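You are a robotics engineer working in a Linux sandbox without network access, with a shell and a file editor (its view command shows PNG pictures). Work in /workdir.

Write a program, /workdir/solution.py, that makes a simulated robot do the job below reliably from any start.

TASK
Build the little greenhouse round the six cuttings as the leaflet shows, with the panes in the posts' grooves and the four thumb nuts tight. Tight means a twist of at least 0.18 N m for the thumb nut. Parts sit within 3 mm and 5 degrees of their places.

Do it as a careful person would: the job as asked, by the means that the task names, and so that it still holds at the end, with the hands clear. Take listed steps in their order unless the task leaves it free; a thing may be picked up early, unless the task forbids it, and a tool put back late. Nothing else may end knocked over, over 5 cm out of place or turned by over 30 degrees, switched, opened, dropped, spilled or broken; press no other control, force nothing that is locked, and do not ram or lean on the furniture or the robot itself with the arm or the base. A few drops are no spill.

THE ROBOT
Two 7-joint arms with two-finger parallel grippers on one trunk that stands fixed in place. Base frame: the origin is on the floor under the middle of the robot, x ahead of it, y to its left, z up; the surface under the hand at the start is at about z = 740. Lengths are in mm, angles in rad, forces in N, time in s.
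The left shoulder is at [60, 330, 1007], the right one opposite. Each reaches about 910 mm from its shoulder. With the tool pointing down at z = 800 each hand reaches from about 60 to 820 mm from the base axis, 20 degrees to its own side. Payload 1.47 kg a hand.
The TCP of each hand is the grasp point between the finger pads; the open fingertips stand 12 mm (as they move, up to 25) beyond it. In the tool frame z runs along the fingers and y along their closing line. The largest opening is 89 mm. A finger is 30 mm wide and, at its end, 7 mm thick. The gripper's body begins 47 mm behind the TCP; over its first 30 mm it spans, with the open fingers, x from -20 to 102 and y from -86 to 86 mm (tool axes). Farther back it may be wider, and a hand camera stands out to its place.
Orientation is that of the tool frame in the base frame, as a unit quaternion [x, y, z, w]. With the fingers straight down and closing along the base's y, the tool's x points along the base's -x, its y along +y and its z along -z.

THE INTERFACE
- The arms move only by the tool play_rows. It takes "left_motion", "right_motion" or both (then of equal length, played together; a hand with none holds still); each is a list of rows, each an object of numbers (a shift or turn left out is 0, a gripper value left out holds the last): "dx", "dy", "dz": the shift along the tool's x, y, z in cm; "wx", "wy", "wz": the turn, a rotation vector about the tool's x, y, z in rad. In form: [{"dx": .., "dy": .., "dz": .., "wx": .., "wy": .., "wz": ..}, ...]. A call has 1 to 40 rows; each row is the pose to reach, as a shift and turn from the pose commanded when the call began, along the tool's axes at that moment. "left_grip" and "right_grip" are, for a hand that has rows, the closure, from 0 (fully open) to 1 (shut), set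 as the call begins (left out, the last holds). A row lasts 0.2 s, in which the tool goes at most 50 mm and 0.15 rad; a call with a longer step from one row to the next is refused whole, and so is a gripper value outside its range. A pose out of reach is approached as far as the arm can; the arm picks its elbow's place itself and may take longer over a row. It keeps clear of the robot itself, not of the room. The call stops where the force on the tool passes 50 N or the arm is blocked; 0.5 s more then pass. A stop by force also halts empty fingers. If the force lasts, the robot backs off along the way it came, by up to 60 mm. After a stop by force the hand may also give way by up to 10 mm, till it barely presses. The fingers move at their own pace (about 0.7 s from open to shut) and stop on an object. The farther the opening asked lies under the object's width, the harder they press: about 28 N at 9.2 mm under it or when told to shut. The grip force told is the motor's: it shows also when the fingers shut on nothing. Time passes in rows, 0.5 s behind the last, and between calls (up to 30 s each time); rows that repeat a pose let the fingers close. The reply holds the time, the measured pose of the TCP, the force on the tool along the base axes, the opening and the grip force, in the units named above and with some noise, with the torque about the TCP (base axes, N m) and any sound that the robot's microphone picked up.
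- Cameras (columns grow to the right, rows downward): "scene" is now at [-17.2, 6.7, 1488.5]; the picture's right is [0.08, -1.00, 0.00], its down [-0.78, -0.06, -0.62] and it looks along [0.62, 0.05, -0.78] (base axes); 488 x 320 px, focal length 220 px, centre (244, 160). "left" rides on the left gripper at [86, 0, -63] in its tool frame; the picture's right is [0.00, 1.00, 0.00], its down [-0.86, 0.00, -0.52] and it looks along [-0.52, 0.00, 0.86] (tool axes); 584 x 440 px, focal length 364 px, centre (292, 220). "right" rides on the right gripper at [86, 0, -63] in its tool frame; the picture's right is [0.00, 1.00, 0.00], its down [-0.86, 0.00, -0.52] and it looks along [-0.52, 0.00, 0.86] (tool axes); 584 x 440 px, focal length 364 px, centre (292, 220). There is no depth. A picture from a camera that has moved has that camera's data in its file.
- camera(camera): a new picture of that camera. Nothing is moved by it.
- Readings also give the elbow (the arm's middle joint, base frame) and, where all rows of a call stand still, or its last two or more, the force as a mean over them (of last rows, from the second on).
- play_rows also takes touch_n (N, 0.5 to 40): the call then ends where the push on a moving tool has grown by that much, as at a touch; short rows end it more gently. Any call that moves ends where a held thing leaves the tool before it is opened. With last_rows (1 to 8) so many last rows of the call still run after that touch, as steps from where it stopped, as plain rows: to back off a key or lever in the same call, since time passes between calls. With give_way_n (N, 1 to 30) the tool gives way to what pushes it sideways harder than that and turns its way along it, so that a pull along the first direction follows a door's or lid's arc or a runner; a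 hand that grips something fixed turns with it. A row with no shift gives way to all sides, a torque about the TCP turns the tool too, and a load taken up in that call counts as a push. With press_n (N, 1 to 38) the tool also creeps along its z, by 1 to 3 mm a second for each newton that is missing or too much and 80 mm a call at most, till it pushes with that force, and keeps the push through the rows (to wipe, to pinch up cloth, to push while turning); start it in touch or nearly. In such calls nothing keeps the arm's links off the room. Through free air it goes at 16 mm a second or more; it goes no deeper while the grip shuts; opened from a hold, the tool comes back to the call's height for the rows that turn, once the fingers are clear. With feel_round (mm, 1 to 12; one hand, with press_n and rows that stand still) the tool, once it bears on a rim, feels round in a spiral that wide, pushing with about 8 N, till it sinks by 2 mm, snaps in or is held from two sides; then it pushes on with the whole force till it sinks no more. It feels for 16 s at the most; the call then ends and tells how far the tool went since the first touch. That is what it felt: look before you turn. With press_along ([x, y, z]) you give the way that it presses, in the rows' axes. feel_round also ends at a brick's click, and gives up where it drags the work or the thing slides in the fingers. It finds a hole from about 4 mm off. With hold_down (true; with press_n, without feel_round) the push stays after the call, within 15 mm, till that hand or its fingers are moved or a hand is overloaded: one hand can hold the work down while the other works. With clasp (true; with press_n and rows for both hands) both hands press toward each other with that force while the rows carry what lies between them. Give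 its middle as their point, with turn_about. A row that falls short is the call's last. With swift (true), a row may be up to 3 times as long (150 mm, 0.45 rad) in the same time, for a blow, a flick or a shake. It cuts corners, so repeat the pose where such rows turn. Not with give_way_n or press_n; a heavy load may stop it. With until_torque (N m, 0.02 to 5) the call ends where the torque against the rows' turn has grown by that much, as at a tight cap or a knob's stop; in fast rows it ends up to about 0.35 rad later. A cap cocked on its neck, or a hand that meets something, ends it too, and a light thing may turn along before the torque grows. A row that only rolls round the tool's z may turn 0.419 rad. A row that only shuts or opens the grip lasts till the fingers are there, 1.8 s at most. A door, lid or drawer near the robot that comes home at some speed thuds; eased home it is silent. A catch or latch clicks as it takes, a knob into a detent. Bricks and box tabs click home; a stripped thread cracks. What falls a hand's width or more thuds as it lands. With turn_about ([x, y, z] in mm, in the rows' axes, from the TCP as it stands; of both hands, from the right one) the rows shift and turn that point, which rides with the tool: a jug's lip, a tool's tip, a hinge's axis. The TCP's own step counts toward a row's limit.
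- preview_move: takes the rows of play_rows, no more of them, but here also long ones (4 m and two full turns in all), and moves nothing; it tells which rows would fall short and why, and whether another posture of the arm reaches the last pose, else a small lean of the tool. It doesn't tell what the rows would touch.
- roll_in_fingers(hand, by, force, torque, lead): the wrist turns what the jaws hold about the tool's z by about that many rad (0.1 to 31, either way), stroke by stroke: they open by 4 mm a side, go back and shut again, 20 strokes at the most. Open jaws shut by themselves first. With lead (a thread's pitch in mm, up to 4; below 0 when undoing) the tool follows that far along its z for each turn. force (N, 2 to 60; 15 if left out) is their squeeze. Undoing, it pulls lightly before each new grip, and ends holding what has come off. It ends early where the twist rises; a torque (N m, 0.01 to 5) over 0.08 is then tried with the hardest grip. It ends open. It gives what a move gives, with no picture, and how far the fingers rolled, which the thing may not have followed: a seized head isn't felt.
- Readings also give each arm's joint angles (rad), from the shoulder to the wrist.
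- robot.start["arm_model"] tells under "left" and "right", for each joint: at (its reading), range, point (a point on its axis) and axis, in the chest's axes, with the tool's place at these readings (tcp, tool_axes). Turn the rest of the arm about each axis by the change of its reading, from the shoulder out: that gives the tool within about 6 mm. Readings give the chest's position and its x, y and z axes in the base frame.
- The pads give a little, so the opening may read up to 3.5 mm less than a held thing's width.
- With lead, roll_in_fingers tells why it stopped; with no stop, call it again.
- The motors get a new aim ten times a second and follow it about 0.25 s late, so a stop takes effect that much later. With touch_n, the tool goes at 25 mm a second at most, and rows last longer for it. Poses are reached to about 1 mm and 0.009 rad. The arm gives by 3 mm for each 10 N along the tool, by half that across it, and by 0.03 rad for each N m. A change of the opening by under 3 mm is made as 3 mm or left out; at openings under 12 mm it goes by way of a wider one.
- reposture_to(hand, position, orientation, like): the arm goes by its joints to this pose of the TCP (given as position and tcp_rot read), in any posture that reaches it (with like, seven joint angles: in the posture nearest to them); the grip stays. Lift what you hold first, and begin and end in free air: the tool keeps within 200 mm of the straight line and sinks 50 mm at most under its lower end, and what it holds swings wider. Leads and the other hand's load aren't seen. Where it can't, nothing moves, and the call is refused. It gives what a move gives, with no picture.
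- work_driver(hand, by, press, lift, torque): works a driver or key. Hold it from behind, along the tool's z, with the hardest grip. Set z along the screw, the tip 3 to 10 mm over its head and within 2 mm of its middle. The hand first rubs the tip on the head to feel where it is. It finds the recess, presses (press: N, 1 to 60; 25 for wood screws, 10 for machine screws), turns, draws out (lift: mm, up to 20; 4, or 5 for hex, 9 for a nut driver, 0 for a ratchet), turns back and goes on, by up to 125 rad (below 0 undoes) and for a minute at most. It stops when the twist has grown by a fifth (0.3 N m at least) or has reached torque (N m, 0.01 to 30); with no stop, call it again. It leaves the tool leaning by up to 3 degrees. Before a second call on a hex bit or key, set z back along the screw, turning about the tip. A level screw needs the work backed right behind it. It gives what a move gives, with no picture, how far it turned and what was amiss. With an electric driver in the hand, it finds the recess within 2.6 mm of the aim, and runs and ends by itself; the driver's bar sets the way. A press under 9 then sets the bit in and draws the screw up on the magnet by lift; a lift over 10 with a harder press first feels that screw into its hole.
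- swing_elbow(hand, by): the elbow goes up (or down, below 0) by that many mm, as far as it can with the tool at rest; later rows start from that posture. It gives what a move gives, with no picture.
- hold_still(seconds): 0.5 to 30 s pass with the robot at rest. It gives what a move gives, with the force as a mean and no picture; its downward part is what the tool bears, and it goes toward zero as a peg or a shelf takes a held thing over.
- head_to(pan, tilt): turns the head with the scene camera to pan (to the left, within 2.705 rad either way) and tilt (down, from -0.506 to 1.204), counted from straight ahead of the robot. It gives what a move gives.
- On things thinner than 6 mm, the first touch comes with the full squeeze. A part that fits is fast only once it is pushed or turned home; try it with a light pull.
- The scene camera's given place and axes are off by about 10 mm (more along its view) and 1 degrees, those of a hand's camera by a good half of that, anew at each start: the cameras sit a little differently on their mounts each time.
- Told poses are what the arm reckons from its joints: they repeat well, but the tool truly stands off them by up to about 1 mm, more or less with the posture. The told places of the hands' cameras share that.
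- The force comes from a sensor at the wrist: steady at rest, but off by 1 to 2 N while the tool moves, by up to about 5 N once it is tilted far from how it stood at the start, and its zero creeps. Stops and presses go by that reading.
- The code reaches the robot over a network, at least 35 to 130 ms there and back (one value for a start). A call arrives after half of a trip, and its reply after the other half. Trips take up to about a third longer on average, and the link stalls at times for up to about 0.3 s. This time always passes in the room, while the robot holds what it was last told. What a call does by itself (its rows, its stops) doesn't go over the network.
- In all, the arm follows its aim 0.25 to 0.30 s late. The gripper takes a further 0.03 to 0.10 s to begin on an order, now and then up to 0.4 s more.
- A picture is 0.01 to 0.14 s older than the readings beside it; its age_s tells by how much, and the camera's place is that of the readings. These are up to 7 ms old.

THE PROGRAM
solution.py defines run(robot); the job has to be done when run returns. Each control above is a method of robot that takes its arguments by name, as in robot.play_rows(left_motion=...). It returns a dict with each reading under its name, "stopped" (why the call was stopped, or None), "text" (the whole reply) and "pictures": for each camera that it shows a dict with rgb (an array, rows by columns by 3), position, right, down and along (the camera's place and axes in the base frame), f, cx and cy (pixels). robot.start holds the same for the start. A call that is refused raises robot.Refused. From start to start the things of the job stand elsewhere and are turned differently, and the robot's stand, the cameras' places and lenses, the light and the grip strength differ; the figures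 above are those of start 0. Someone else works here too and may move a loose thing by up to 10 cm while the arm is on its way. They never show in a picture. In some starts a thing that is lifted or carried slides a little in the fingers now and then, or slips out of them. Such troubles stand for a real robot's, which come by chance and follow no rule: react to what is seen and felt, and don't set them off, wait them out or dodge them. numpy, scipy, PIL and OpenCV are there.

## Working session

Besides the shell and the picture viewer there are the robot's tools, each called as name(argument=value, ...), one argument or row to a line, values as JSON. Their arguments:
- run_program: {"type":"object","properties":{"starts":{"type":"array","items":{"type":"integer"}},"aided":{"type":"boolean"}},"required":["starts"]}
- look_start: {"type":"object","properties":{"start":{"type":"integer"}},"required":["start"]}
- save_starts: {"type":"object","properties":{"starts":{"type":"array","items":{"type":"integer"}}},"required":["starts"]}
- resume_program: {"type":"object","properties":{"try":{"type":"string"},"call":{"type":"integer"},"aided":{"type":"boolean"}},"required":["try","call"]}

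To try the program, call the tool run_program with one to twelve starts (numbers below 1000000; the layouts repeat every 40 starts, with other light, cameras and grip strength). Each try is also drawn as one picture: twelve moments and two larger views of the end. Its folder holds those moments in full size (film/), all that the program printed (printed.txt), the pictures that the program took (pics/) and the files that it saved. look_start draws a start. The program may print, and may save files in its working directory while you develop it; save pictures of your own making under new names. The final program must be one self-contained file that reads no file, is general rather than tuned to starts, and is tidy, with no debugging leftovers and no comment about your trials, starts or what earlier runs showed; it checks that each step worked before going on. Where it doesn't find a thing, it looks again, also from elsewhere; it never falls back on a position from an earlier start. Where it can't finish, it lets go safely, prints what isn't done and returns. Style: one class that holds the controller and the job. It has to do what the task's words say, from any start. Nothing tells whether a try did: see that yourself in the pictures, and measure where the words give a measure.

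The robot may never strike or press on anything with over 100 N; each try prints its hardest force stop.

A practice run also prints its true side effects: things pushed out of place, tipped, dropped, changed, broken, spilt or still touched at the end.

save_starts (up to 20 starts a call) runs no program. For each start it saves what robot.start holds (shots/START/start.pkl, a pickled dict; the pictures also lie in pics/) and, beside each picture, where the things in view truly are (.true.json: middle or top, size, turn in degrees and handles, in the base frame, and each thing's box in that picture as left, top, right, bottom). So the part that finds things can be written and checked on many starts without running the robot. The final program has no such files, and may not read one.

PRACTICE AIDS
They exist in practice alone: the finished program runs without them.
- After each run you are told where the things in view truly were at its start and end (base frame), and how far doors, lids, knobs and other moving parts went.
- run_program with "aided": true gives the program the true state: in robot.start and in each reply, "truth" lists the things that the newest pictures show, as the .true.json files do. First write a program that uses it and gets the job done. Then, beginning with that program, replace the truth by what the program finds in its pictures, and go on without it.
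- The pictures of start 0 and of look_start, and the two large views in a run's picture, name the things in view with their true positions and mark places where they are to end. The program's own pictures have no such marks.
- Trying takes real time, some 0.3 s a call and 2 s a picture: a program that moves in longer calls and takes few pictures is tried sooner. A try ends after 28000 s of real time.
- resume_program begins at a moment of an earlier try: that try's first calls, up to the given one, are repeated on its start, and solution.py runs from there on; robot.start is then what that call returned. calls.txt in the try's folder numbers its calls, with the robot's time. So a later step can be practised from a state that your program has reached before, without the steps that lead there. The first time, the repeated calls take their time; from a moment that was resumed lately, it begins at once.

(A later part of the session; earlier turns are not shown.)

```bash
cd /workdir; awk '/def measure_pane/{f=1} f' src/e_job.py | cut -c1-200 | head -c 29800
```

```text
    def measure_pane(self, hand, near):
        """Holds the pane over bare board on its way to that pose of the tool, and refines where it sits in the fingers."""
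        part, things, here = self.held[hand], self.obstacles(), (self.tcp(hand) - near)[:3, 3]
        moves = np.array([*itertools.product(*[range(-300, 301, 20)] * 2, (0, -50, -100), (0, 30, -30, 60, -60))])
        detours = norm(moves[:, :3] - here, axis=1) + 1.3 * norm(moves[:, :3], axis=1) + 2 * abs(moves[:, 3])
        for x, y, z, turn in moves[np.argsort(detours)[:6000]]:
            T = at(x, y, z) @ about(near[:3, 3], rot('z', turn)) @ near
            eye, (corners, out) = (T @ LENS)[:3, 3], pane_end(T, part.kind, part.in_hand)
            rays = np.vstack([corners + way * out for way in np.arange(-8, 15, 4)]) - eye
            spots = eye + rays * (BOARD_Z + 1 - eye[2]) / rays[:, 2:]
            if ((spots[:, :2] > self.board[0] + 10).all() and (spots[:, :2] < self.board[1] - 10).all()
                    and not hidden(eye, spots + 10 * UP, things, 9).any()
                    and reaches(hand, T) and gap(moved(T, self.body(hand)), things) > 8):
                self.travel(hand, T)
                view = self.snap(hand)
                T, support = fit_pane_end(view, part.kind, part.in_hand)
                log('  end', x, y, z, turn, support, (T @ inv(part.in_hand))[:3, 3], np.degrees(turn_of(T @ inv(part.in_hand))))  #D
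                part.in_hand = T if support > 0.3 else part.in_hand
                self.measure_grip(hand, view)
                return

    def base_edges(self):
        """The edges of the base and of the parts on it."""
        seated = [part for part in self.parts if part.seat is not None]
        return np.vstack([BASE.edges] + [carried(part.seat, part.kind.edges)[::3] for part in seated])

    def shows_base(self, views, hand, near=None):
        """Refines the base's pose if the views show it."""
        blockers = joined(shrunk(self.solids(opaque=True), 2.5), self.in_view(hand, views))
        T, support = max((fit(views, self.base_edges(), self.base if near is None else near, (4, 4, 1, 0.1, 0.1, 1.5),
                              blockers, (*wide, 8, 5, 3, 2)) for wide in ((), (18, 12))), key=lambda found: found[1])
        log('  base', support, (T - self.base)[:3, 3], T[:3, 3], swing_twist(T)[1])  #D
        if support > 0.2:
            self.base = T
        return support > 0.2

    def measure_base(self, views, hand):
        if not self.shows_base(views, hand):
            raise Setback('the base is not where it was')

    def in_view(self, hand, views):
        """The held part as it stands in the last view."""
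        part = self.held[hand]
        return solid() if part is None or part.kind in PANES else moved(views[-1].tool @ part.in_hand, part.kind.solid)

    def measure_seat(self, hand, goal, views):
        """The held part's place, as exactly as the views show the rod or the grooves that it has to meet."""
        sort, before = self.held[hand].kind, self.base
        if sort is ROOF:
            return goal
        self.measure_base(views, hand)
        goal = levelled(self.base @ inv(before) @ goal, goal[2, 3])
        if sort is NUT:
            tip = at(*goal[:2, 3], self.base[2, 3] + ROD_TIP)
            T = fit(views, ROD_EDGES, tip, (1, 1, 0.3, 0.1, 0.1, 0.1), self.in_view(hand, views), (4, 3, 2))[0]
            log('  rod', (T - tip)[:3, 3])  #D
            return at(*(T - tip)[:2, 3]) @ goal
        if sort in PANES:
            ends = []
            for side in (1, -1):
                end = carry(goal, (side * (sort.solid[0, 4, 0] + 1), 0, sort.top))
                post = min((self.base @ seat for seat in POST.seats), key=lambda T: norm(T[:3, 3] - end))
                T = fit(views, POST.edges, post, (0.7, 0.7, 0.3, 0.2, 0.2, 2), solid(), (3, 2))[0]
                ends.append(min(carry(T, GROOVES), key=lambda groove: norm(groove - end)))
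                log('  groove', ends[-1] - end)  #D
            return at(*np.mean(ends, 0)[:2], goal[2, 3]) @ rot('z', bearing(ends[0] - ends[1]))
        return goal

    # ------------------------------------------------------------ choosing grips

    def opening_for(self, part, way):
        spare = 22 if tilt_of(part.pose) > 3 else 24 if part.kind in PANES else 13
        return min(OPEN, way.span + spare)

    def room_to_take(self, hand, part, way, others):
        """The least clearance while the hand comes at the part, shuts and lifts it."""
        T, wide = part.pose @ way.tool, gripper(self.opening_for(part, way))
        things = joined(others, moved(part.pose, part.kind.solid))
        room = gap(moved(T, wide), things, 8)
        if room < 0 or not reaches(hand, [T @ at(z=-BACK_OFF), at(z=LIFT) @ T]):
            return -np.inf
        return min(room, gap(moved([T @ at(z=-k * BACK_OFF / 3) for k in (1, 2, 3)], wide), things, 8),
                   gap(moved([T, at(z=LIFT / 2) @ T, at(z=LIFT) @ T], gripper(way.width)), others, 8))

    def room_to_put(self, hand, way, goal, things):
        """The least clearance while the hand lowers the part, lets go and backs off."""
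        T = goal.pose @ inv(way.in_hand)
        above = at(z=goal.above) @ T
        if not reaches(hand, [above, T @ at(z=-BACK_OFF)]):
            return 0
        loose = gripper(way.width + RELEASE)
        room = gap(moved(T, loose), things, 8)
        if room < 1:
            return 0
        return min(room, gap(moved([T @ at(z=-k * BACK_OFF / 3) for k in (1, 2, 3)], loose), things, 8),
                   gap(moved([at(z=k * goal.above / 4) @ T for k in (1, 2, 3, 4)], gripper(way.width)), things, 8))

    def plan(self, part, goals, limit, squeeze=0.0, pose=None, but=()):
        """The easiest hand, grip and goal by which the part gets to one of the goals, or None.

        With a squeeze the hand may come that much nearer to the other parts than it should.
        With a pose the plan is made as if the part lay there; the parts in but are left out of account.
        """
        if not goals:
            return None
        others, best = self.obstacles(part, *but, squeeze=squeeze), None
        part = part if pose is None else new_part(part.kind, pose)
        ways = [way for way in part.kind.grips if (way.square or way.rough or part.kind in PANES or tilt_of(part.pose) < 45)
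                and not (way.rough and goals[0].seat is not None)]
        tools, costs = part.pose @ np.array([way.tool for way in ways]), np.array([way.cost for way in ways])
        poses, more = np.array([goal.pose for goal in goals]), np.array([goal.cost for goal in goals])
        options = [(cost, hand, way) for hand in SIDES for cost, way in zip(costs + self.effort(hand, tools), ways)]
        for cost, hand, way in sorted(options, key=lambda option: option[0]):
            if cost + more.min() >= limit:
                break
            room = self.room_to_take(hand, part, way, others) + squeeze / 4
            if room < 1:
                continue
            ends = poses @ inv(way.in_hand)
            usable = (cost + more < limit) & (bottoms(ends, fingers(way.width)[::7]) > BOARD_Z + 1)
            totals = np.full(len(goals), np.inf)
            totals[usable] = cost + self.effort(hand, ends[usable]) + more[usable] + 3 / room
            for k in np.argsort(totals)[:40]:
                other = self.room_to_put(hand, way, goals[k], others) if totals[k] + 0.4 < limit else 0
                if other >= 1 and totals[k] + 3 / other < limit:
                    limit = totals[k] + 3 / other
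                    best = SimpleNamespace(cost=limit, part=part, hand=hand, way=way, goal=goals[k])
        return best

    def mishaps(self, hand, poses):
        """For each pose, the weight of the hand's failures in poses like it."""
        costs = np.zeros(len(poses))
        for T, weight in self.failed[hand]:
            alike = np.einsum('ij,nij->n', T[:3, :3], poses[:, :3, :3]) > 1 + 2 * np.cos(np.radians(4 * weight))
            costs += weight * (alike & (norm(poses[:, :3, 3] - T[:3, 3], axis=1) < 20 * weight))
        return costs

    def effort(self, hand, poses):
        return strain(hand, poses) + self.mishaps(hand, poses)

    def seat_goals(self, sort, seats):
        return [SimpleNamespace(pose=levelled(self.base, BOARD_Z) @ seat @ rot('z', turn), seat=seat, above=sort.above, cost=0.0)
                for seat in seats for turn in sort.turns]

    def holder_goals(self, pane, but=()):
        return [board_goal(T @ rot('z', turn), 0.0) for T in self.holders for turn in (0, 180)
                if gap(moved(T, pane.kind.solid), self.solids(pane, *but)) > 8]

    def parking_goals(self, part, hand=None, but=()):
        """Free spots on the board near the part, within easy reach of the hand or else of the one nearest to a seat."""
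        low, high = self.board
        lying = part.kind.lying if tilt_of(part.pose) > 45 else []
        radius = 50 if lying else norm(part.kind.solid[:, 4, :2], axis=1).max()
        hx, hy = (55, radius) if part.kind in PANES else (radius, radius)
        spots = np.array([(x, y, BOARD_Z) for x in np.arange(low[0] + hx + 8, high[0] - hx, 15)
                          for y in np.arange(low[1] + hy + 8, high[1] - hy - 8, 15)])
        columns = solid(*[block(hx, hy, BOARD_Z + 3, BOARD_Z + 200, x, y) for x, y, _ in spots])
        things = joined(self.obstacles(part), shrunk(self.keep_free, -18))
        room = gaps(columns, over_board(things), 45)
        seats = [(self.base @ seat)[:3, 3] for seat in self.free_seats(part.kind)]
        hand = hand or min(SIDES, key=lambda hand: min(norm(seat - SHOULDERS[hand]) for seat in seats))
        far = norm((spots - SHOULDERS[hand])[:, :2], axis=1)
        costs = norm(spots - part.pose[:3, 3], axis=1) / 300 + ((45 - room) / 20) ** 2 + np.maximum(0, far - 650) / 10
        chosen = []
        for k in np.argsort(costs):
            if room[k] > 8 and len(chosen) < 6 and all(norm(spots[k] - spots[other]) > 50 for other in chosen):
                chosen.append(k)
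        if part.kind in PANES:
            return self.holder_goals(part, but) + [
                board_goal(at(*spots[k]) @ rot('z', turn) @ at(y=np.sign(tilt) * 47) @ rot('x', tilt), costs[k] + 15)
                for k in chosen for turn in (90, -90) for tilt in (25, -25, 50, -50)]
        stands = [(at(), 0)] + (part.kind.stands if tilt_of(part.pose) > 35 else [])
        goals = []
        for k in chosen:
            places = [at(*spots[k]) @ rot('z', turn) for turn in range(0, 360, 30)]
            upright = [board_goal(T @ stand, costs[k] + cost) for T in places for stand, cost in stands]
            goals += upright
            for T in places if lying and k in chosen[:4] else []:
                later = self.plan(part, upright, 24, pose=T @ lying[0][0])
                goals += [board_goal(T @ pose, later.cost + cost) for pose, cost in lying if later]
            if part.kind is NUT and tilt_of(part.pose) > 135:
                goals += [board_goal(T @ at(z=-4) @ NUT_OVER, costs[k] + 40) for T in places]
        return goals

    def rod_of(self, nut):
        """The seat, in a list, of the rod on which the nut stands."""
        return [seat for seat in self.free_seats(NUT) if apart(self.base @ seat, nut.pose) < 14
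                and norm((self.base @ seat - nut.pose)[:2, 3]) < 4]

    def next_move(self, parts, seats, but=()):
        """The easiest move of a part to a seat, or else to a spot from which it can be taken better."""
        best = None
        for part in parts:
            if part.kind is NUT and self.rod_of(part):
                return self.plan(part, self.seat_goals(NUT, self.rod_of(part)), 50)
            if seats and (tilt_of(part.pose) < 6 or part.kind is ROOF):
                limit = best.cost if best else 9 if part.kind in (POT, POST, NUT) and not part.parked else 50
                best = self.plan(part, self.seat_goals(part.kind, seats), limit, but=but) or best
        for squeeze in (0, 2, 4):
            for part in parts if best is None else []:
                goals = self.parking_goals(part, but=but) if part.parked < 4 and not (squeeze and part.kind in PANES) else []
                best = self.plan(part, goals, best.cost if best else 60, squeeze, but=but) or best
        best and log('move', best.part.kind.name, best.hand, 'seat' if best.goal.seat is not None else 'park %.0f' % tilt_of(best.goal.pose), 'lean', best.way.lean, best.cost, best.way.cost, best.part
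        return best

    # ------------------------------------------------------------ taking and putting

    def take(self, hand, part, way):
        """Comes at the part under the camera's eye and grips it."""
        near, views = part.pose @ way.tool @ at(z=-BACK_OFF), []
        attempt = (part.pose @ way.tool, 2)
        self.failed[hand].append(attempt)
        if part.kind is NUT:
            views = self.look_from(hand, [near @ rot('z', turn) for turn in (90, -90, 60, -60)], 1)
        elif lies_flat(part):
            views = self.look_down(hand, part)
        elif part.kind in PANES:
            views = self.look_from(hand, [near @ at(y=side) for side in (50, -50)], 1)
        self.travel(hand, near, self.opening_for(part, way))
        views.append(self.snap(hand))
        self.measure_part(part, views)
        self.nudge(hand, views[-1].tool, part.pose @ way.tool @ at(z=10 - BACK_OFF), np.zeros(3))
        blocked = self.nudge(hand, self.tcp(hand), part.pose @ way.tool, np.zeros(3), 5, touch_n=5)
        views.append(self.snap(hand))
        self.measure_part(part, views)
        off = (inv(views[-1].tool) @ part.pose @ way.tool)[:3, 3]
        if blocked and off[2] > 5:
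            raise Setback(f'the hand met something on its way to a {part.kind.name}')
        if blocked or norm(off) > 0.8:
            self.nudge(hand, views[-1].tool, part.pose @ way.tool @ at(z=-off[2] - 1 if blocked else 0), np.zeros(3), 2)
        width = self.set_fingers(hand, 0)
        log('  shut', width, off, 'BLOCKED' if blocked else '', self.now[hand + '_wrist_force'])  #D
        if not way.width - 4 < width < way.width + (3 if way.square else 12):
            part.lost = True
            raise Setback(f'a {part.kind.name} was not gripped')
        self.failed[hand] = [failure for failure in self.failed[hand] if failure is not attempt]
        view = self.snap(hand)
        off = (inv(view.tool) @ part.pose @ way.tool)[:3, 3]
        self.held[hand], part.in_hand, part.width = part, at(off[0], 0, off[2]) @ way.in_hand, way.width
        part.as_taken = part.in_hand
        if part.kind is NUT:
            self.measure_grip(hand, view, (2, 0.5, 0.01, 0.01, 0.01, 0.01))
        DEV.t_shut, DEV.p_shut = self.now['clock'], part.pose[:3, 3].copy()  #D

    def let_go(self, hand):
        """Opens the fingers a little and draws the hand back."""
        part, self.held[hand] = self.held[hand], None
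        part.pose = self.tcp(hand) @ part.in_hand
        self.set_fingers(hand, part.width + RELEASE)
        self.back_off(hand)

    def back_off(self, hand):
        self.shift(hand, -BACK_OFF * self.tcp(hand)[:3, 2], 12)

    def height(self, hand, goal):
        """How far the held part is above its place."""
        return (self.tcp(hand) @ self.held[hand].in_hand)[2, 3] - goal[2, 3]

    def line_up(self, hand, view, goal, height):
        """Brings the held part to a height over its place; tells how far off it was sideways, or None if it touched."""
        part = self.held[hand]
        if part.kind is NUT:
            goal = goal @ rot('z', swing_twist(inv(goal) @ view.tool @ part.in_hand)[1])
        off = inv(goal) @ view.tool @ part.in_hand
        log('  off', off[:3, 3], np.degrees(turn_of(off)))  #D
        self.dev_draw('hover', view, [(part.kind.edges, view.tool @ part.in_hand), (BASE.edges, self.base)] + [(p.kind.edges, self.pose(p)) for p in self.parts if p.seat is not None and p.kind in (POS
        guard = {'touch_n': 5} if part.kind in PANES else {}
        touched = self.nudge(hand, view.tool, at(z=height) @ goal @ inv(part.in_hand), part.in_hand[:3, 3], 8, **guard)
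        return None if touched else abs(off[:2, 3]).max()

    def park(self, hand, goal):
        """Sets the held part down on the board, or a pane between its holders."""
        part = self.held[hand]
        slot = part.kind in PANES and tilt_of(goal) < 5
        hover = HOLDER_TOP + part.kind.slide if slot else 10
        self.travel(hand, at(z=hover + 6) @ goal @ inv(part.in_hand))
        for aside, turn in SLOT_PROBES:
            view = self.snap(hand)
            if part.kind not in PANES:
                self.measure_grip(hand, view)
            self.line_up(hand, view, goal @ at(y=aside) @ rot('z', turn), hover)
            self.shift(hand, -(hover + 6) * UP, 2, touch_n=3)
            if slot and self.height(hand, goal) > HOLDER_TOP - 2.5:
                self.press(hand, goal, 2)
                self.shift(hand, -(self.height(hand, goal) + 4) * UP, 2, touch_n=4)
            log('  parked', self.height(hand, goal))  #D
            if not slot or self.height(hand, goal) < HOLDER_TOP - 2.5:
                break
            self.shift(hand, 5 * UP)
        self.let_go(hand)
        part.pose, part.parked = levelled(part.pose, BOARD_Z) if tilt_of(goal) < 45 else goal, part.parked + 1
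        if part.kind in (POST, *PANES) or part.kind is NUT and tilt_of(goal) > 45:
            part.lost = self.upset = True
        else:
            self.measure_part(part, [self.snap(hand)])

    def square_up(self, hand):
        """Presses the held pane's lower edge on a free stretch of the board, which turns it straight in the fingers."""
        part, things, (low, high) = self.held[hand], over_board(self.obstacles()), self.board
        here, half = levelled(self.tcp(hand) @ part.in_hand, BOARD_Z), part.kind.solid[0, 4, 0]
        moves = itertools.product(*[range(-405, 406, 15)] * 2, range(-90, 91, 30))
        for x, y, turn in sorted(moves, key=lambda move: np.hypot(*move[:2]) + abs(move[2])):
            goal = at(x, y) @ here @ rot('z', turn)
            ends, T = carry(goal, [(half, 0, 0), (-half, 0, 0)])[:, :2], goal @ inv(part.as_taken)
            if ((ends > low + (60, 15)).all() and (ends < high - 15).all()
                    and gap(moved([T, at(z=40) @ T], self.body(hand)), things) > 12 and reaches(hand, [T, at(z=40) @ T])):
                part.in_hand = part.as_taken
                self.travel(hand, at(z=40) @ T)
                self.shift(hand, -48 * UP, 2.5, touch_n=14)
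                slid = self.press(hand, goal)
                log('  squared', x, y, turn, slid)  #D
                part.in_hand = part.in_hand @ at(z=-max(slid, 0))
                self.shift(hand, 30 * UP, 5)
                return

    def set_aside(self, hand):
        """Parks the held part with the grip that the hand has on it."""
        part = self.held[hand]
        if part.kind in PANES:
            self.square_up(hand)
        part.pose, things = self.tcp(hand) @ part.in_hand, self.obstacles()
        goals = self.parking_goals(part, hand)
        costs = [goal.cost + strain(hand, goal.pose @ inv(part.in_hand))[0] for goal in goals]
        for k in np.argsort(costs)[:300]:
            if self.room_to_put(hand, part, board_goal(at(z=6) @ goals[k].pose, 0), things) >= 1:
                return self.park(hand, goals[k].pose)
        raise Setback(f'there is no place to set a {part.kind.name} down')

    def enter(self, hand, goal):
        """Tries to start the held part into its seat; draws back if it meets a rim."""
        sort, start = self.held[hand].kind, self.height(hand, goal)
        stopped = self.shift(hand, (sort.entry - sort.entered - 1.5 - start) * UP, 1.5, touch_n=3)
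        depth = sort.entry - self.height(hand, goal)
        log('  enter', stopped, depth, self.now[hand + '_wrist_force'])  #D
        if not stopped or depth >= sort.entered - 1:
            return True
        self.shift(hand, np.round(max(depth + sort.hover, 4)) * UP, 3)
        return False

    def feel_in(self, hand, goal):
        """Lowers a pane into its grooves in small steps, since a firm push on one end would turn it in the fingers.

        If an end meets its post, the pane is drawn back; told are that end, as 0 or 1, and the depth reached.
        """
        part, free = self.held[hand], self.call('hold_still', seconds=0.5)
        while self.height(hand, goal) > part.kind.entry - part.kind.entered:
            self.play(hand, [at(z=-2) @ self.tcp(hand)] * 4)
            force, torque = (np.subtract(self.now[hand + name], free[hand + name]) for name in ('_wrist_force', '_wrist_torque'))
            if force[2] > 1.3:
                torque = 1000 * torque - np.cross(self.tcp(hand)[:3, :3] @ part.in_hand[:3, 3], force)
                depth = part.kind.entry - self.height(hand, goal)
                log('  enter blocked', depth, force, 'at', -torque @ goal[:3, 1] / force[2])  #D
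                self.shift(hand, np.round(max(depth + part.kind.hover, 5)) * UP, 3)
                return int(torque @ goal[:3, 1] > 0), depth
        log('  enter free')  #D
        return None, part.kind.entered

    def press(self, hand, goal, radius=0, rock=0):
        """Presses the held part down lightly while moving and rocking it round; tells how far above its place it ends."""
        start = self.tcp(hand)
        places = [at(radius * x, radius * y) @ about(start[:3, 3], step((0, 0, 0), np.radians(rock) * np.array([-y, x, x * y])))
                  @ start for x, y in (ROUND if radius or rock else [(0, 0)] * 3) for _ in range(2)]
        self.play(hand, places, start, press_n=2.5, press_along=(-start[2, :3]).tolist())
        log('  press', radius, rock, self.height(hand, goal), (self.tcp(hand) - start)[:3, 3], self.now[hand + '_wrist_force'])  #D
        return self.height(hand, goal)

    def look_from(self, hand, poses, count=9, opening=None):
        """Pictures from the first few of these poses of the tool that are within reach and clear."""
        views = []
        for T in poses:
            within = reaches(hand, T) and self.mishaps(hand, T[None])[0] < 8
            if within and len(views) < count and gap(moved(T, self.body(hand)), self.obstacles()) > 4:
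                self.travel(hand, T, opening)
                views.append(self.snap(hand))
        return views

    def aim(self, hand, goal, views, probe):
        """Lines the held part up just over its seat, off it by the probe; returns the seat as last seen, or None at a touch."""
        sort = self.held[hand].kind
        for look in range(4):
            views[3:] = [self.snap(hand)]
            if sort not in PANES:
                self.measure_grip(hand, views[-1])
            goal = self.measure_seat(hand, goal, views)
            off = self.line_up(hand, views[-1], goal @ probe, sort.entry + sort.hover)
            if off is None:
                return None
            if off < 0.8 and look:
                break
        return goal

    def insert(self, hand, goal):
        """Starts the held part into its seat, or brings a nut over its rod; returns the seat as last seen."""
        part = self.held[hand]
        above = at(z=part.kind.above) @ goal @ inv(part.in_hand)
        views = self.look_from(hand, [above @ rot('z', turn) for turn in (90, -90, 60, -60)], int(part.kind is NUT))
        self.travel(hand, above)
        for probe in PROBES:
            goal = self.aim(hand, goal, views, at(*probe))
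            if part.kind is NUT or self.enter(hand, goal):
                return goal
        raise Setback(f'a {part.kind.name} does not go into its seat')

    def insert_pane(self, hand, goal, views):
        """Starts the held pane into its grooves; each try is aimed where the touches so far leave the best chance.

        If a round of tries fails, the pane is squared up on the board; in one round that is trusted over the picture.
        """
        part = self.held[hand]
        half, above = part.kind.solid[0, 4, 0], at(z=part.kind.above) @ goal @ inv(part.in_hand)
        for again, doubt in enumerate((1.8, 2, 2.5, 3.5)):
            if again:
                self.square_up(hand)
            if again != 2 and sees_end(half, part.in_hand):
                self.measure_pane(hand, above)
            self.travel(hand, at(z=part.kind.above) @ goal @ inv(part.in_hand))
            errors = self.random.normal(0, (doubt, 0.8, 0.8), (5000, 3))
            for _ in range(4):
                along, first, second = max(PANE_PROBES, key=lambda probe: clears(errors + probe).all(0).sum())
                log('  probe', along, first, second, len(errors))  #D
                seen = self.aim(hand, goal, views, step((along, (first + second) / 2, 0), (first - second) / (2 * half) * UP))
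                if seen is None:
                    log('  touched on the way down')  #D
                    break
                goal = seen
                end, depth = self.feel_in(hand, goal)
                if end is None:
                    return goal
                if depth < -3:
                    break
                errors = errors[~clears(errors + self.random.normal((along, first, second), 0.3, errors.shape))[end]]
        raise Setback(f'a {part.kind.name} does not go into its grooves')

    def settle(self, hand, goal):
        """Works the held part down until it sits, or a nut until it stands on its thread.

        A part that has slid in the fingers may seem to stop a little short; the picture afterwards decides.
        """
        sort = self.held[hand].kind
        low, force = (8.0, 4) if sort is NUT else (2.3, 9)
        for attempt, (radius, rock) in enumerate(JIGGLES):
            if radius or rock:
                self.press(hand, goal, *((max(radius, 1), 0) if sort is NUT else (radius, rock)))
            if attempt == 0 or self.height(hand, goal) > low:
                self.shift(hand, -(self.height(hand, goal) + 4) * UP, 4, touch_n=force)
                log('  touched', self.height(hand, goal), self.now[hand + '_wrist_force'])  #D
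            if self.press(hand, goal) >= low and attempt == 1 and sort not in PANES:
                self.measure_grip(hand, self.snap(hand))
            if self.height(hand, goal) < low:
                return
        if self.height(hand, goal) > (10.5 if sort is NUT else sort.slide + 2 if sort in PANES else 12):
            raise Setback(f'a {sort.name} does not go home')

    def tighten(self, hand, goal):
        """Rolls the nut that stands on its rod down until it is tight, and leaves it."""
        part, self.held[hand] = self.held[hand], None
        part.lost = True
        for _ in range(6):
            stopped = self.call('roll_in_fingers', hand=hand, by=25, lead=1, torque=NUT_TORQUE)['stopped'] or ''
            part.pose = self.tcp(hand) @ part.in_hand
            height = part.pose[2, 3] - goal[2, 3]
            log('  rolled', stopped, height, self.now[hand + '_grip_width'], self.now['text'][-25:].split()[-1])  #D
            if stopped or height < -3:
                break
        self.set_fingers(hand, part.width + 10)
        self.back_off(hand)
        if 'torque' not in stopped:
            raise Setback(f'a thumb nut is not tight ({stopped})')
        part.lost = False

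    def confirm(self, hand, part, seat):
        """Checks in pictures that the part which the hand has just left sits in its seat; a pane shows that from aside."""
        sort, above = part.kind, at(z=15) @ self.tcp(hand)
        views = self.look_from(hand, [above @ at(y=side) for side in (60, -60)]) if sort in PANES else [self.snap(hand)]
        for turn in (70, -70, None):
            if sort is not ROOF:
                self.shows_base(views, hand)
            goal = self.base @ seat
            T, support = fit_seated(views, sort, goal, self.solids(part, opaque=True))
            off = inv(goal) @ T
            views and self.dev_draw('done', views[-1], [(sort.edges, T)])  #D
            log('  confirm', sort.name, support, off[:3, 3], np.degrees(turn_of(off)), self.dev_error(sort, T))  #D
            if support > (0.35 if sort in PANES else 0.25) and sits(off):
                part.seat = seat
                return
            views += self.look_from(hand, [above @ rot('z', turn)]) if turn else []
        part.pose, part.lost = T, support < 0.35
        raise Setback(f'a {sort.name} does not sit')

    def carry_out(self, move):
        """Takes the part and parks or seats it; before a pane or the roof, the empty hand has a look at the base."""
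        hand, part, goal, seat = move.hand, move.part, move.goal.pose, move.goal.seat
        if part.kind in (*PANES, ROOF) and seat is not None:
            before, above = self.base, at(z=part.kind.above) @ goal @ inv(move.way.in_hand)
            shifts = ((-40, 0, -60), (30, 0, -40), (0, 0, -20)) if part.kind is ROOF else ((0, 60, 0), (0, -60, 0))
            views = self.look_from(hand, [above @ at(*shift) for shift in shifts], opening=OPEN)
            if views:
                self.measure_base(views, hand)
            goal = levelled(self.base @ inv(before) @ goal, goal[2, 3])
        self.take(hand, part, move.way)
        if not (part.kind is NUT and self.rod_of(part)):
            if seat is None:
                return self.park(hand, goal)
            goal = self.insert_pane(hand, goal, views) if part.kind in PANES else self.insert(hand, goal)
        self.settle(hand, goal)
        if part.kind is NUT:
            self.tighten(hand, goal)
        else:
            self.let_go(hand)
        self.confirm(hand, part, seat)

    def nuts_in(self, room):
        return [nut for nut in self.loose(NUT) if gap(moved(nut.pose, NUT.solid), room) < 6]

    d
```

```bash
cd /workdir; awk '/def measure_pane/{f=1} f' src/e_job.py | cut -c1-200 | tail -c +29801
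```

```text
ef make_room(self, room):
        """Parks a nut that lies in the room somewhere else; tells if it did."""
        before, self.keep_free = self.keep_free, joined(self.keep_free, room)
        move, self.keep_free = self.next_move(self.nuts_in(room), []), before
        if move is not None:
            self.carry_out(move)
        return move is not None

    def make_way(self, parts, seats):
        """Parks a nut if only nuts keep the hands from these parts; tells if it did."""
        move = self.next_move(parts, seats, self.loose(NUT)) if parts and parts[0].kind is not NUT else None
        if move is None:
            return False
        tools = [move.part.pose @ move.way.tool, move.goal.pose @ inv(move.way.in_hand)]
        hand = gripper(self.opening_for(move.part, move.way))
        room = moved([T @ at(z=-back) for T in tools for back in (0, BACK_OFF / 2, BACK_OFF)], hand)
        return self.make_room(joined(room, shrunk(moved(move.goal.pose, move.part.kind.solid), -3)))

    # ------------------------------------------------------------ parts that can't be taken where they lie

    def way_to_brink(self, part, give):
        """The first of two straight shifts that bring the pane to jut out over the table's edge, and the room for both.

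        The pane may brush past things by the give, and is to come off the nuts that it lies on.
        """
        sort, (low, high) = part.kind, self.board
        flat, middle = laid_flat(sort, part.pose), middle_of(sort, part.pose) * (1, 1, 0)
        things, brink = over_board(self.obstacles(part, *self.loose(NUT))), low[0] + sort.top / 2 - OVERHANG
        goals, nuts = self.holder_goals(part, self.loose(NUT)), [moved(nut.pose, NUT.solid) for nut in self.loose(NUT)]
        nuts = joined(*[nut for nut in nuts if gap(moved(flat, sort.solid), nut) < 0])

        def clear(T, way):
            room = gaps(swept(sort, T, way), things, 5)
            return (room >= np.minimum(room[0] - 1 + 0.5 * np.arange(len(room)), 4) - give).all()

        firsts = [np.array([x, y, 0.0]) for x, y in itertools.product(range(-180, 181, 30), repeat=2)
                  if x == y == 0 or middle[0] + x > brink + 20 and low[1] + 50 < middle[1] + y < high[1] - 50]
        firsts = [first for first in firsts if clear(part.pose, first)]
        ends = [np.array([brink - middle[0], y, 0.0]) for y in range(-400, 401, 25)
                if low[1] + 50 < middle[1] + y < high[1] - 50]
        for end in sorted(ends, key=lambda end: norm(end) + 150 * (gap(moved(at(*end) @ flat, sort.solid), nuts) < 3)):
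            there = at(*end) @ flat
            ways = sorted(firsts, key=lambda first: norm(first) + norm(end - first) + 30 * first.any())
            for first in [first for first in ways if first.any() or end[0] < -20 or not end[1]]:
                if clear(at(*first) @ flat if first.any() else part.pose, end - first):
                    if gap(moved(there, sort.solid), things) > 3 and self.plan(part, goals, 50, pose=there, but=self.loose(NUT)):
                        room = joined(swept(sort, part.pose, first), swept(sort, at(*first) @ flat, end - first))
                        return first if first.any() else end, room
                    break
        return None

    def way_over_holders(self, part):
        """The shift that brings a pane which lies on the holders within reach, and the room for it."""
        nuts = self.loose(NUT)
        for way in np.outer((0, 45, 90, 135), (-1, 0, 0)):
            if self.plan(part, self.holder_goals(part, nuts), 50, pose=at(*way) @ part.pose, but=nuts):
                return way, swept(part.kind, part.pose, way)
        return None

    def press_for(self, part, way):
        """A hand and a pose in which its shut fingers can press on the part and go that way with it, or None."""
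        things, middle, options = self.obstacles(part), middle_of(part.kind, part.pose), []
        if part.kind in PANES:
            points = [carry(part.pose, (x, 0, part.kind.top / 2 + z)) + 5 * UP
                      for x, z in itertools.product((0, 25, -25, 45, -45), (0, 18, -18, 33, -33))]
            points = [point for point in points if point[0] + way[0] > self.board[0][0] + 22]
        else:
            shares = (0.5,) if part.kind is NUT else (0.5, 0.2, 0.8)
            points = [point + (point[2] - BOARD_Z) * UP for point in carry(part.pose, np.outer(shares, part.kind.top * UP))]
        for point, side, lean in itertools.product(points, range(0, 360, 30), (0, 12, 24, 36, 48, -15, -30)):
            T = grip(point, side, lean, 0, depth=-4 * np.sin(np.radians(abs(lean))), shift=11 * np.sign(lean)).tool
            path = np.array([at(*(k * way + height * UP)) @ T for k, height in ((0, 40), (0, 0), (1, 0), (1, 40))])
            options += [(self.effort(hand, path).mean() + norm(point - middle) / 12, hand, path) for hand in SIDES]
        for cost, hand, path in sorted(options, key=lambda option: option[0]):
            poses = np.concatenate([np.linspace(A, B, 8) for A, B in zip(path, path[1:])])
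            if np.isfinite(cost) and gap(moved(poses, gripper(0)), things) > 3:
                return hand, path[0]
        return None

    def draw(self, part, way, force):
        """Presses a fingertip on the part and draws it that way; returns the hand, or None if none gets at it."""
        hand, above = self.press_for(part, way) or (None, None)
        if hand is not None:
            self.travel(hand, above, 0)
            self.shift(hand, -60 * UP, 4, touch_n=3)
            start = self.tcp(hand)
            poses = [at(*shift) @ start for shift in np.linspace((0, 0, 0), way, 2 + int(norm(way) / 7))]
            self.play(hand, [start] * 4 + poses + poses[-1:] * 2, start, press_n=force, press_along=(-start[2, :3]).tolist())
            log('  drawn', way, start[:3, 3], (self.tcp(hand) - start)[:3, 3], tilt_of(start @ DOWN), self.now[hand + '_wrist_force'])  #D
            self.shift(hand, 45 * UP, 8)
        return hand

    def draw_out(self, part):
        """Draws a part that no hand can take to where one can, or else to where it has more room; tells if it could."""
        if part.kind is not NUT and (part.kind in (*PANES, ROOF) or tilt_of(part.pose) < 45):
            return False
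        things, middle, (low, high) = over_board(self.obstacles(part)), middle_of(part.kind, part.pose), self.board

        def merit(way):
            room = gaps(swept(part.kind, part.pose, way), things, 45).reshape(-1, len(part.kind.solid)).min(1)
            inside = min(*((middle + way)[:2] - low), *(high - (middle + way)[:2]))
            far = max(0, min(norm((middle + way - shoulder)[:2]) for shoulder in SHOULDERS.values()) - 700)
            return min(room[-1], inside - 15) - norm(way) / 8 - far / 4 if room.min() > min(room[0], 3) - 1.5 else -np.inf

        ways = [length * rot('z', turn)[:3, 0] for turn in range(0, 360, 15) for length in (25, 50, 80, 120)]
        ways, goals = [way for way in sorted(ways, key=merit, reverse=True) if merit(way) > -25][:40], self.parking_goals(part)
        for way in itertools.chain((way for way in ways if self.plan(part, goals, 40, pose=at(*way) @ part.pose)), ways):
            if self.draw(part, way, 4.5):
                part.pose, part.lost, self.upset = at(*way) @ part.pose, True, True
                return True
        return False

    def drag(self, part):
        """Draws a pane that lies flat toward where it can be taken by its faces; tells if it could."""
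        if not lies_flat(part):
            return False
        on_holders = abs(bottoms(part.pose[None], part.kind.solid)[0] - BOARD_Z - HOLDER_TOP) < 8
        found = self.way_over_holders(part) if on_holders else self.way_to_brink(part, 0) or self.way_to_brink(part, 6)
        log('drag', found and found[0])  #D
        if not found or norm(found[0]) < 1.5:
            return False
        way, room = found
        if self.make_room(room):
            return True
        for share in (1, 0.6, 0.3):
            leg = share * way * min(1, 150 / norm(way))
            hand = self.draw(part, leg, 6)
            if hand is not None:
                part.pose = at(*leg) @ (part.pose if on_holders else laid_flat(part.kind, part.pose))
                for nut in self.nuts_in(room):
                    nut.lost = self.upset = True
                self.measure_part(part, self.look_down(hand, part), 0.5)
                return True
        return False

    # ------------------------------------------------------------ the job

    def empty_hands(self):
        """Gets both hands empty and clear of things."""
        for hand in SIDES:
            if self.held[hand] is not None:
                self.set_aside(hand)
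            elif gap(moved(self.tcp(hand), self.body(hand)), self.obstacles()) < 15:
                self.set_fingers(hand, max(self.opening[hand], self.now[hand + '_grip_width'] + RELEASE))
                self.back_off(hand)

    def check_base(self):
        """Finds the base afresh, in case it has been moved; it is taken to be in place if something hides it."""
        hand, before = 'left' if self.base[1, 3] > 0 else 'right', self.base
        views = self.look(hand, carry(self.base, BASE_TOP * UP), 400, (0, 60))
        if views and not self.shows_base(views, hand):
            T, support = self.sight_base(views, before)
            if support > 0.3 and self.shows_base(views, hand, levelled(T, BOARD_Z)):
                self.base_home = at(*(self.base - before)[:2, 3]) @ self.base_home

    def work_off(self, pending, act):
        """Acts until nothing is pending; after a setback it first finds what has gone astray.

        It gives up after too many setbacks or moves that have brought no part into its seat.
        """
        spent, seated = 0, 0
        while True:
            try:
                if self.upset:
                    self.empty_hands()
                    self.check_base()
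                    self.find_lost()
                    self.upset = False
                if not pending():
                    return
                if spent > PATIENCE:
                    raise Setback('the work makes no headway')
                act()
                spent += 1
            except Setback as trouble:
                print('Setback:', trouble)
                log('SETBACK', trouble)  #D
                self.dev_setback(trouble)  #D
                spent, self.upset = spent + 2, True
                if spent > PATIENCE:
                    raise
            count = sum(part.seat is not None for part in self.parts)
            spent, seated = 0 if count > seated else spent, max(count, seated)

    def move_one(self, *choices):
        """Makes the easiest move for the first of these pairs of parts and seats that allows one."""
        for parts, seats in choices:
            move = self.next_move(parts, seats)
            if parts and parts[0].kind in PANES and not (move and tilt_of(move.goal.pose) < 5) and self.drag(parts[0]):
                return None
            if move is not None:
                return self.carry_out(move)
        if not any(self.make_way(parts, seats) or any(map(self.draw_out, parts)) for parts, seats in choices):
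            raise Setback('no hand can take the next part')

    def working_place(self):
        """The nearest place of the base at which an upright hand reaches each nut."""
        for back in range(0, 200, 5):
            base = at(x=-back) @ self.base
            tools = [at(*carry(base @ seat, (0, 0, NUT.above + 45))) @ DOWN for seat in NUT.seats]
            if all(max(arm_state(hand, T)[0][0] for hand in SIDES) > 14 for T in tools):
                break
        return base

    def pinch_for(self, goal, grips):
        """A hand and one of the grips that serve to slide the base to the goal."""
        things = joined(self.fixtures, self.solids(), moved(self.base, BASE.solid[1:]))
        ends = [np.array([T @ way.tool @ at(z=z) for T in (self.base, goal) for z in (0, -90)]) for way in grips]
        options = [(way.cost + self.effort(hand, poses).sum(), hand, way) for hand in SIDES for way, poses in zip(grips, ends)]
        for cost, hand, way in sorted(options, key=lambda option: option[0]):
            poses = [self.base @ way.tool @ at(z=-z) for z in range(0, 91, 30)]
            if np.isfinite(cost) and gap(moved(poses, gripper(way.width + 16)), things) > 2:
                return hand, way
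        raise Setback('no hand can take hold of the base')

    def near_base(self, sort, margin):
        """The loose parts that lie within a margin of where the base is or is to go."""
        return [part for part in self.loose(sort) if gap(moved(part.pose, sort.solid), self.keep_free, 99) < margin]

    def clear_way(self):
        """Parks a nut that lies in the base's way, or puts a pot that does into a pocket."""
        self.move_one((self.near_base(POT, 12), self.free_seats(POT)[::-1][:3]), (self.near_base(NUT, 6), []),
                      (self.loose(POT), self.free_seats(POT)[2:]))

    def slide_base(self, goal, grips, ease=0):
        """Slides the base to the goal; with ease the hand rises so far and takes weight off it."""
        hand, way = self.pinch_for(goal, grips)
        self.travel(hand, self.base @ way.tool @ at(z=-90), way.width + 16)
        view = self.snap(hand)
        self.measure_base([view], hand)
        if self.nudge(hand, view.tool, self.base @ way.tool, np.zeros(3), 5, touch_n=5):
            raise Setback('the hand met something on its way to the base')
        self.set_fingers(hand, 0)
        self.shift(hand, ease * UP)
        for _ in range(3):
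            start, before = self.tcp(hand), levelled(self.base, BOARD_Z)
            stopped = self.nudge(hand, start, levelled(goal, BOARD_Z) @ inv(before) @ start, np.zeros(3), 6)
            log('  slid', stopped, self.now[hand + '_wrist_force'], self.now[hand + '_wrist_torque'])  #D
            self.base = levelled(self.tcp(hand) @ inv(start) @ before, BOARD_Z)
            if stopped or not self.shows_base([self.snap(hand)], hand) or astray(self.base, goal) < 1.5:
                break
        self.shift(hand, -ease * UP)
        self.set_fingers(hand, way.width + 16)
        self.shift(hand, -90 * self.tcp(hand)[:3, 2], 12)
        self.measure_base([self.snap(hand)], hand)

    def bring_near(self):
        """Draws the base to where all its rods are within reach."""
        def act():
            if self.near_base(POT, 12) + self.near_base(NUT, 6):
                self.clear_way()
            else:
                self.slide_base(goal, RIB_GRIPS)

        goal = self.working_place()
        self.keep_free = moved(goal, solid((-96, 96 + apart(goal, self.base), -124, 124, 0, 200)))
        self.work_off(lambda: (self.base - goal)[0, 3] > 4, act)

    def install(self, *sorts):
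        """Puts all the parts of these sorts in their places."""
        def act():
            if not any(map(self.loose, sorts)):
                self.find_missing()
            parts = [part for sort in sorts for part in self.loose(sort)]
            if not parts:
                raise Setback(f'a {next(filter(self.missing, sorts)).name} was not found')
            fallen_or_in_front = sorted(parts, key=lambda part: (tilt_of(part.pose) < 6, part.pose[0, 3]))
            groups = [[part] for part in fallen_or_in_front] if sorts == PANES else [parts]
            self.move_one(*[(group, self.free_seats(group[0].kind)) for group in groups])

        if POST in sorts:
            self.work_off(lambda: self.near_base(NUT, 25), lambda: self.move_one((self.near_base(NUT, 25), [])))
        self.work_off(lambda: any(map(self.free_seats, sorts)), act)

    def finish(self):
        """Slides the greenhouse back by its handle to where its base stood, and takes the hands away."""
        for _ in range(2):
            try:
                if astray(self.base, self.base_home) > 2.2:
                    self.slide_base(self.base_home, HANDLE_GRIPS, 3)
            except Setback as trouble:
                print('Setback:', trouble)
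                self.empty_hands()
                self.check_base()
        self.rest(*SIDES)

    def give_up(self, trouble):
        """Lets go of whatever is held, takes the hands away and tells what isn't done."""
        for way_out in (self.empty_hands, self.lay_down, lambda: self.rest(*SIDES)):
            try:
                way_out()
            except Setback as more:
                print('Setback:', more)
        print('Stopped:', trouble)
        for sort in filter(self.free_seats, STEPS):
            print(f'Not done: {len(self.free_seats(sort))} x {sort.name}')

    def lay_down(self):
        """Lowers what a hand still holds until it touches, and lets go of it."""
        for hand in SIDES:
            if self.held[hand] is not None:
                self.shift(hand, (TABLE_Z - self.tcp(hand)[2, 3]) * UP, 5, touch_n=3)
                self.let_go(hand)

    def stages(self):
        """The whole job, in the leaflet's order."""
        steps = [functools.partial(self.install, *sorts) for sorts in ((POT,), (POST,), PANES, (ROOF,), (NUT,))]
        return [self.survey, self.bring_near, *steps, self.finish]


def run(robot):
    job = Greenhouse(robot)
    try:
        for stage in job.stages():
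            stage()
    except Setback as trouble:
        job.give_up(trouble)
    else:
        print('The greenhouse is built and its four nuts are tight.')
```

```bash
cd /workdir; cat m.py; cat src/z_dev.py | head -120; ls runs/061_start481; head -c 1500 runs/061_start481/calls.txt; wc -l runs/061_start48{1,6,9}/calls.txt
```

```text
import sys,glob,cv2,numpy as np
run=glob.glob('/workdir/runs/%03d_*%s'%(int(sys.argv[1].split(':')[0]),sys.argv[1].split(':')[1] if ':' in sys.argv[1] else ''))[0]; ims=[]
for a in sys.argv[2:]:
    f=(sorted(glob.glob(run+'/o%03d_*.jpg'%int(a[1:]))) if a[0]=='o' else [])or sorted(glob.glob(run+'/pics/%03d_*.png'%int(a.lstrip('o'))))
    if not f: f=[min(glob.glob(run+'/o*.jpg'),key=lambda p:abs(int(p.split('/')[-1][1:].split('_')[0])-int(a[1:])))] if a[0]=='o' else [min(glob.glob(run+'/pics/*.png'),key=lambda p:abs(int(p.split('/')[-1].split('_')[0])-int(a)))]
    im=cv2.imread(f[0]); im=cv2.resize(im,(584,440)); cv2.putText(im,a,(4,16),0,.55,(0,255,255),2); ims.append(im)
c=3 if len(ims)!=4 else 2
while len(ims)%c and len(ims)>c: ims.append(0*ims[0])
cv2.imwrite('/workdir/v/a.png',np.vstack([np.hstack(ims[i:i+c]) for i in range(0,len(ims),c)]))


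# ======== development only
import pickle, os, time, re, resource
np.set_printoptions(linewidth=220, suppress=True, precision=2)
DEV = SimpleNamespace(file=None, truth=[], calls=0, pics=0, draw=True, job=None, max_setbacks=3, cheat=True, drop=None, drop_at=None, rng=np.random.default_rng(5), setbacks=0)


def log(*words):
    text = ' '.join('%.2f' % w if isinstance(w, float) else str(w) for w in words)
    text = re.sub(r'stopped in row (\d+) \(\w+ hand\): the force on the tool changed[^\[]*?(line[^\[]*?)?(?= -?\d|$| \[)', r'touch@\1', text)
    text = re.sub(r' +', ' ', text).replace('[ ', '[').replace(' ]', ']')
    if DEV.file is None:
        print(text)
    else:
        DEV.file.write('%d %.0fs %s\n' % (DEV.calls, DEV.job.now.get('clock', 0), text)); DEV.file.flush()


class Proxy:
    def __init__(self, robot):
        self.r, self.start, self.Refused = robot, robot.start, robot.Refused

    def __getattr__(self, name):
        def call(**k):
            DEV.calls += 1
            out = getattr(self.r, name)(**k)
            DEV.pics += len(out.get('pictures') or {})
            if name != 'camera':
                with open('joints.txt', 'a') as f:
                    for h in SIDES:
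                        if h + '_motion' in k or k.get('hand') == h:
                            f.write('%d %s %s %s %s\n' % (DEV.calls, h, np.round(out[h + '_position']), np.round(np.degrees(out[h + '_joint angles'])), np.round(out[h + '_elbow'])))
            if out.get('truth'):
                DEV.truth = out['truth']
            if out.get('stopped') and 'touch_n' not in k:
                log('    stop', name, out['stopped'])
            if out.get('sound'):
                log('    sound', out['sound'])
            return out
        return call


def dev_error(self, sort, T):
    c = carry(T, [0, 0, {'cutting': 42, 'roof': 16}.get(sort.name, sort.top / 2)])
    near = [t for t in DEV.truth if sort.name in t['name']]
    if not near:
        return ''
    t = min(near, key=lambda t: norm(c - t['centre']))
    period = {'cutting': 90, 'post': 360, 'thumb nut': 1}.get(sort.name, 180)
    yaw = wrap(bearing(T[:3, 0]) + (90 if sort is ROOF else 0) - t['yaw'], period)
    return 'err %s yaw %.0f tilt %.0f/%.0f' % (np.round(c - t['centre'], 1), yaw, tilt_of(T), t['tilt']) if norm(c - t['centre']) < 40 else 'err far'


def dev_draw(self, tag, view, items):
    if not DEV.draw:
        return
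    im = np.clip(view.image, 0, 255).astype('u1').copy()
    for edges, T in items:
        P, _, _, s = facing(view.pose[:3, 3], edges, T)
        for u in project(view, P[s])[0]:
            if abs(u).max() < 3000:
                cv2.circle(im, tuple(np.round(u * 16).astype(int).tolist()), 9, (255, 0, 0), -1, cv2.LINE_AA, 4)
    cv2.imwrite('o%03d_%s.jpg' % (DEV.calls, tag), im[:, :, ::-1], [cv2.IMWRITE_JPEG_QUALITY, 90])


def light(view):
    return SimpleNamespace(**{**vars(view), 'slopes': None, 'image': view.image.astype(np.float16)})


def dev_study(self, sort, place, views):
    pickle.dump((sort.name, place, [light(v) for v in views], DEV.truth, self.blockers()), open('study%03d.pkl' % DEV.calls, 'wb'))


def dev_setback(self, trouble):
    DEV.setbacks += 1
    if DEV.setbacks > DEV.max_setbacks or str(trouble).endswith(('was not found', 'next part')) and DEV.setbacks > 0 and getattr(DEV, 'last', 0) == str(trouble):
        raise RuntimeError('too many: %s' % trouble)
    DEV.last = str(trouble)
    if 0:
        raise RuntimeError('too many: %s' % trouble)


def dev_refind(self):
    for part in [p for p in self.parts if p.lost and DEV.truth]:
        k = part.kind
        others = [carry(self.pose(p), [0, 0, {'cutting': 42, 'roof': 16}.get(k.name, k.top / 2)]) for p in self.parts if p.kind is k and p is not part]
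        near = [t for t in DEV.truth if k.name in t['name'] and all(norm(c - t['centre']) > 12 for c in others) and norm((t['centre'] - part.pose[:3, 3])[:2]) < 200]
        log('TRUE', [(t['centre'], t['yaw'], t['tilt']) for t in near])


def dev_view(self, hand, view):
    with open('views.pkl', 'ab') as f:
        part = self.held[hand]
        pickle.dump(dict(n=DEV.calls, hand=hand, pose=view.pose, tool=view.tool, balance=self.balance[hand], w=self.now[hand + '_grip_width'], base=self.base, truth=DEV.truth,
                         held=part and (part.kind.name, part.in_hand),
                         parts=[(p.kind.name, self.pose(p), p.seat is not None) for p in self.parts]), f)


def dev_route(self, hand, start, goal, way, poses, things):
    part = self.held[hand]
    if apart(start, goal) > 100:
        h = bottoms(poses @ part.in_hand, part.kind.solid) - BOARD_Z
        log('  route', 'low' if len(way) > 2 else 'HIGH', len(poses), 'harm %.0f' % self.harm(hand, poses, things), np.round(h[::3]).astype(int))


real_take, real_play = Greenhouse.take, Greenhouse.play


def take(self, hand, part, way):
    DEV.drop_at = None
    real_take(self, hand, part, way)
    plan = (DEV.drop or {}).get(part.kind.name)
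    if isinstance(plan, list):
        DEV.drop_at = plan.pop(0) if plan else None
    elif plan and DEV.rng.random() < plan:
        DEV.drop_at = int(DEV.rng.integers(3, 32))


def play(self, hand, poses, start=None, opening=None, **options):
    part, poses = self.held[hand], list(poses)
calls.txt
film
film.png
pics
printed.txt
solution.py
1 4.4 s play_rows
2 6.4 s play_rows
3 11.0 s play_rows
4 13.0 s play_rows
5 14.5 s reposture_to
6 15.5 s head_to
7 15.6 s camera
8 19.6 s play_rows
9 19.6 s camera
10 23.7 s play_rows
11 23.7 s camera
12 26.3 s play_rows
13 26.4 s camera
14 30.4 s play_rows
15 30.4 s camera
16 33.0 s play_rows
17 33.1 s camera
18 38.0 s play_rows
19 38.0 s camera
20 39.9 s play_rows
21 39.9 s camera
22 41.9 s play_rows
23 42.0 s camera
24 44.0 s play_rows
25 44.0 s camera
26 46.0 s play_rows
27 46.1 s camera
28 49.5 s play_rows
29 50.9 s reposture_to
30 54.7 s play_rows
31 54.8 s camera
32 58.8 s play_rows
33 58.8 s camera
34 61.4 s play_rows
35 61.5 s camera
36 65.5 s play_rows
37 65.5 s camera
38 68.2 s play_rows
39 68.2 s camera
40 73.6 s play_rows
41 75.6 s reposture_to
42 79.0 s play_rows
43 79.0 s camera
44 81.0 s play_rows
45 81.1 s camera
46 83.1 s play_rows
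47 83.2 s camera
48 85.2 s play_rows
49 85.2 s camera
50 87.2 s play_rows
51 87.3 s camera
52 104.0 s play_rows
53 105.4 s play_rows
54 105.5 s camera
55 108.3 s play_rows
56 108.3 s camera
57 111.2 s play_rows
58 111.2 s camera
59 114.0 s play_rows
60 114.1 s camera
61 116.9 s play_rows
62 116.9 s camera
63 122.2 s play_rows
64 125.2 s play_rows
65 125.3 s camera
66 128.1 s play_rows
67 128.1 s camera
68 130.9 s play_rows
69 131.0 s camera
70 133.8 s play_rows
71 133.8 s camera
72 136.7 s play_rows
73 136.7 s camera
74 141.8 s play_rows
75 143.2 s play_rows
76 149.0 s reposture_to
77 153.0 s play_rows
78 153.1 s camera
79 154.3 s 2120 runs/061_start481/calls.txt
   83 runs/061_start486/calls.txt
 1362 runs/061_start489/calls.txt
 3565 total
```

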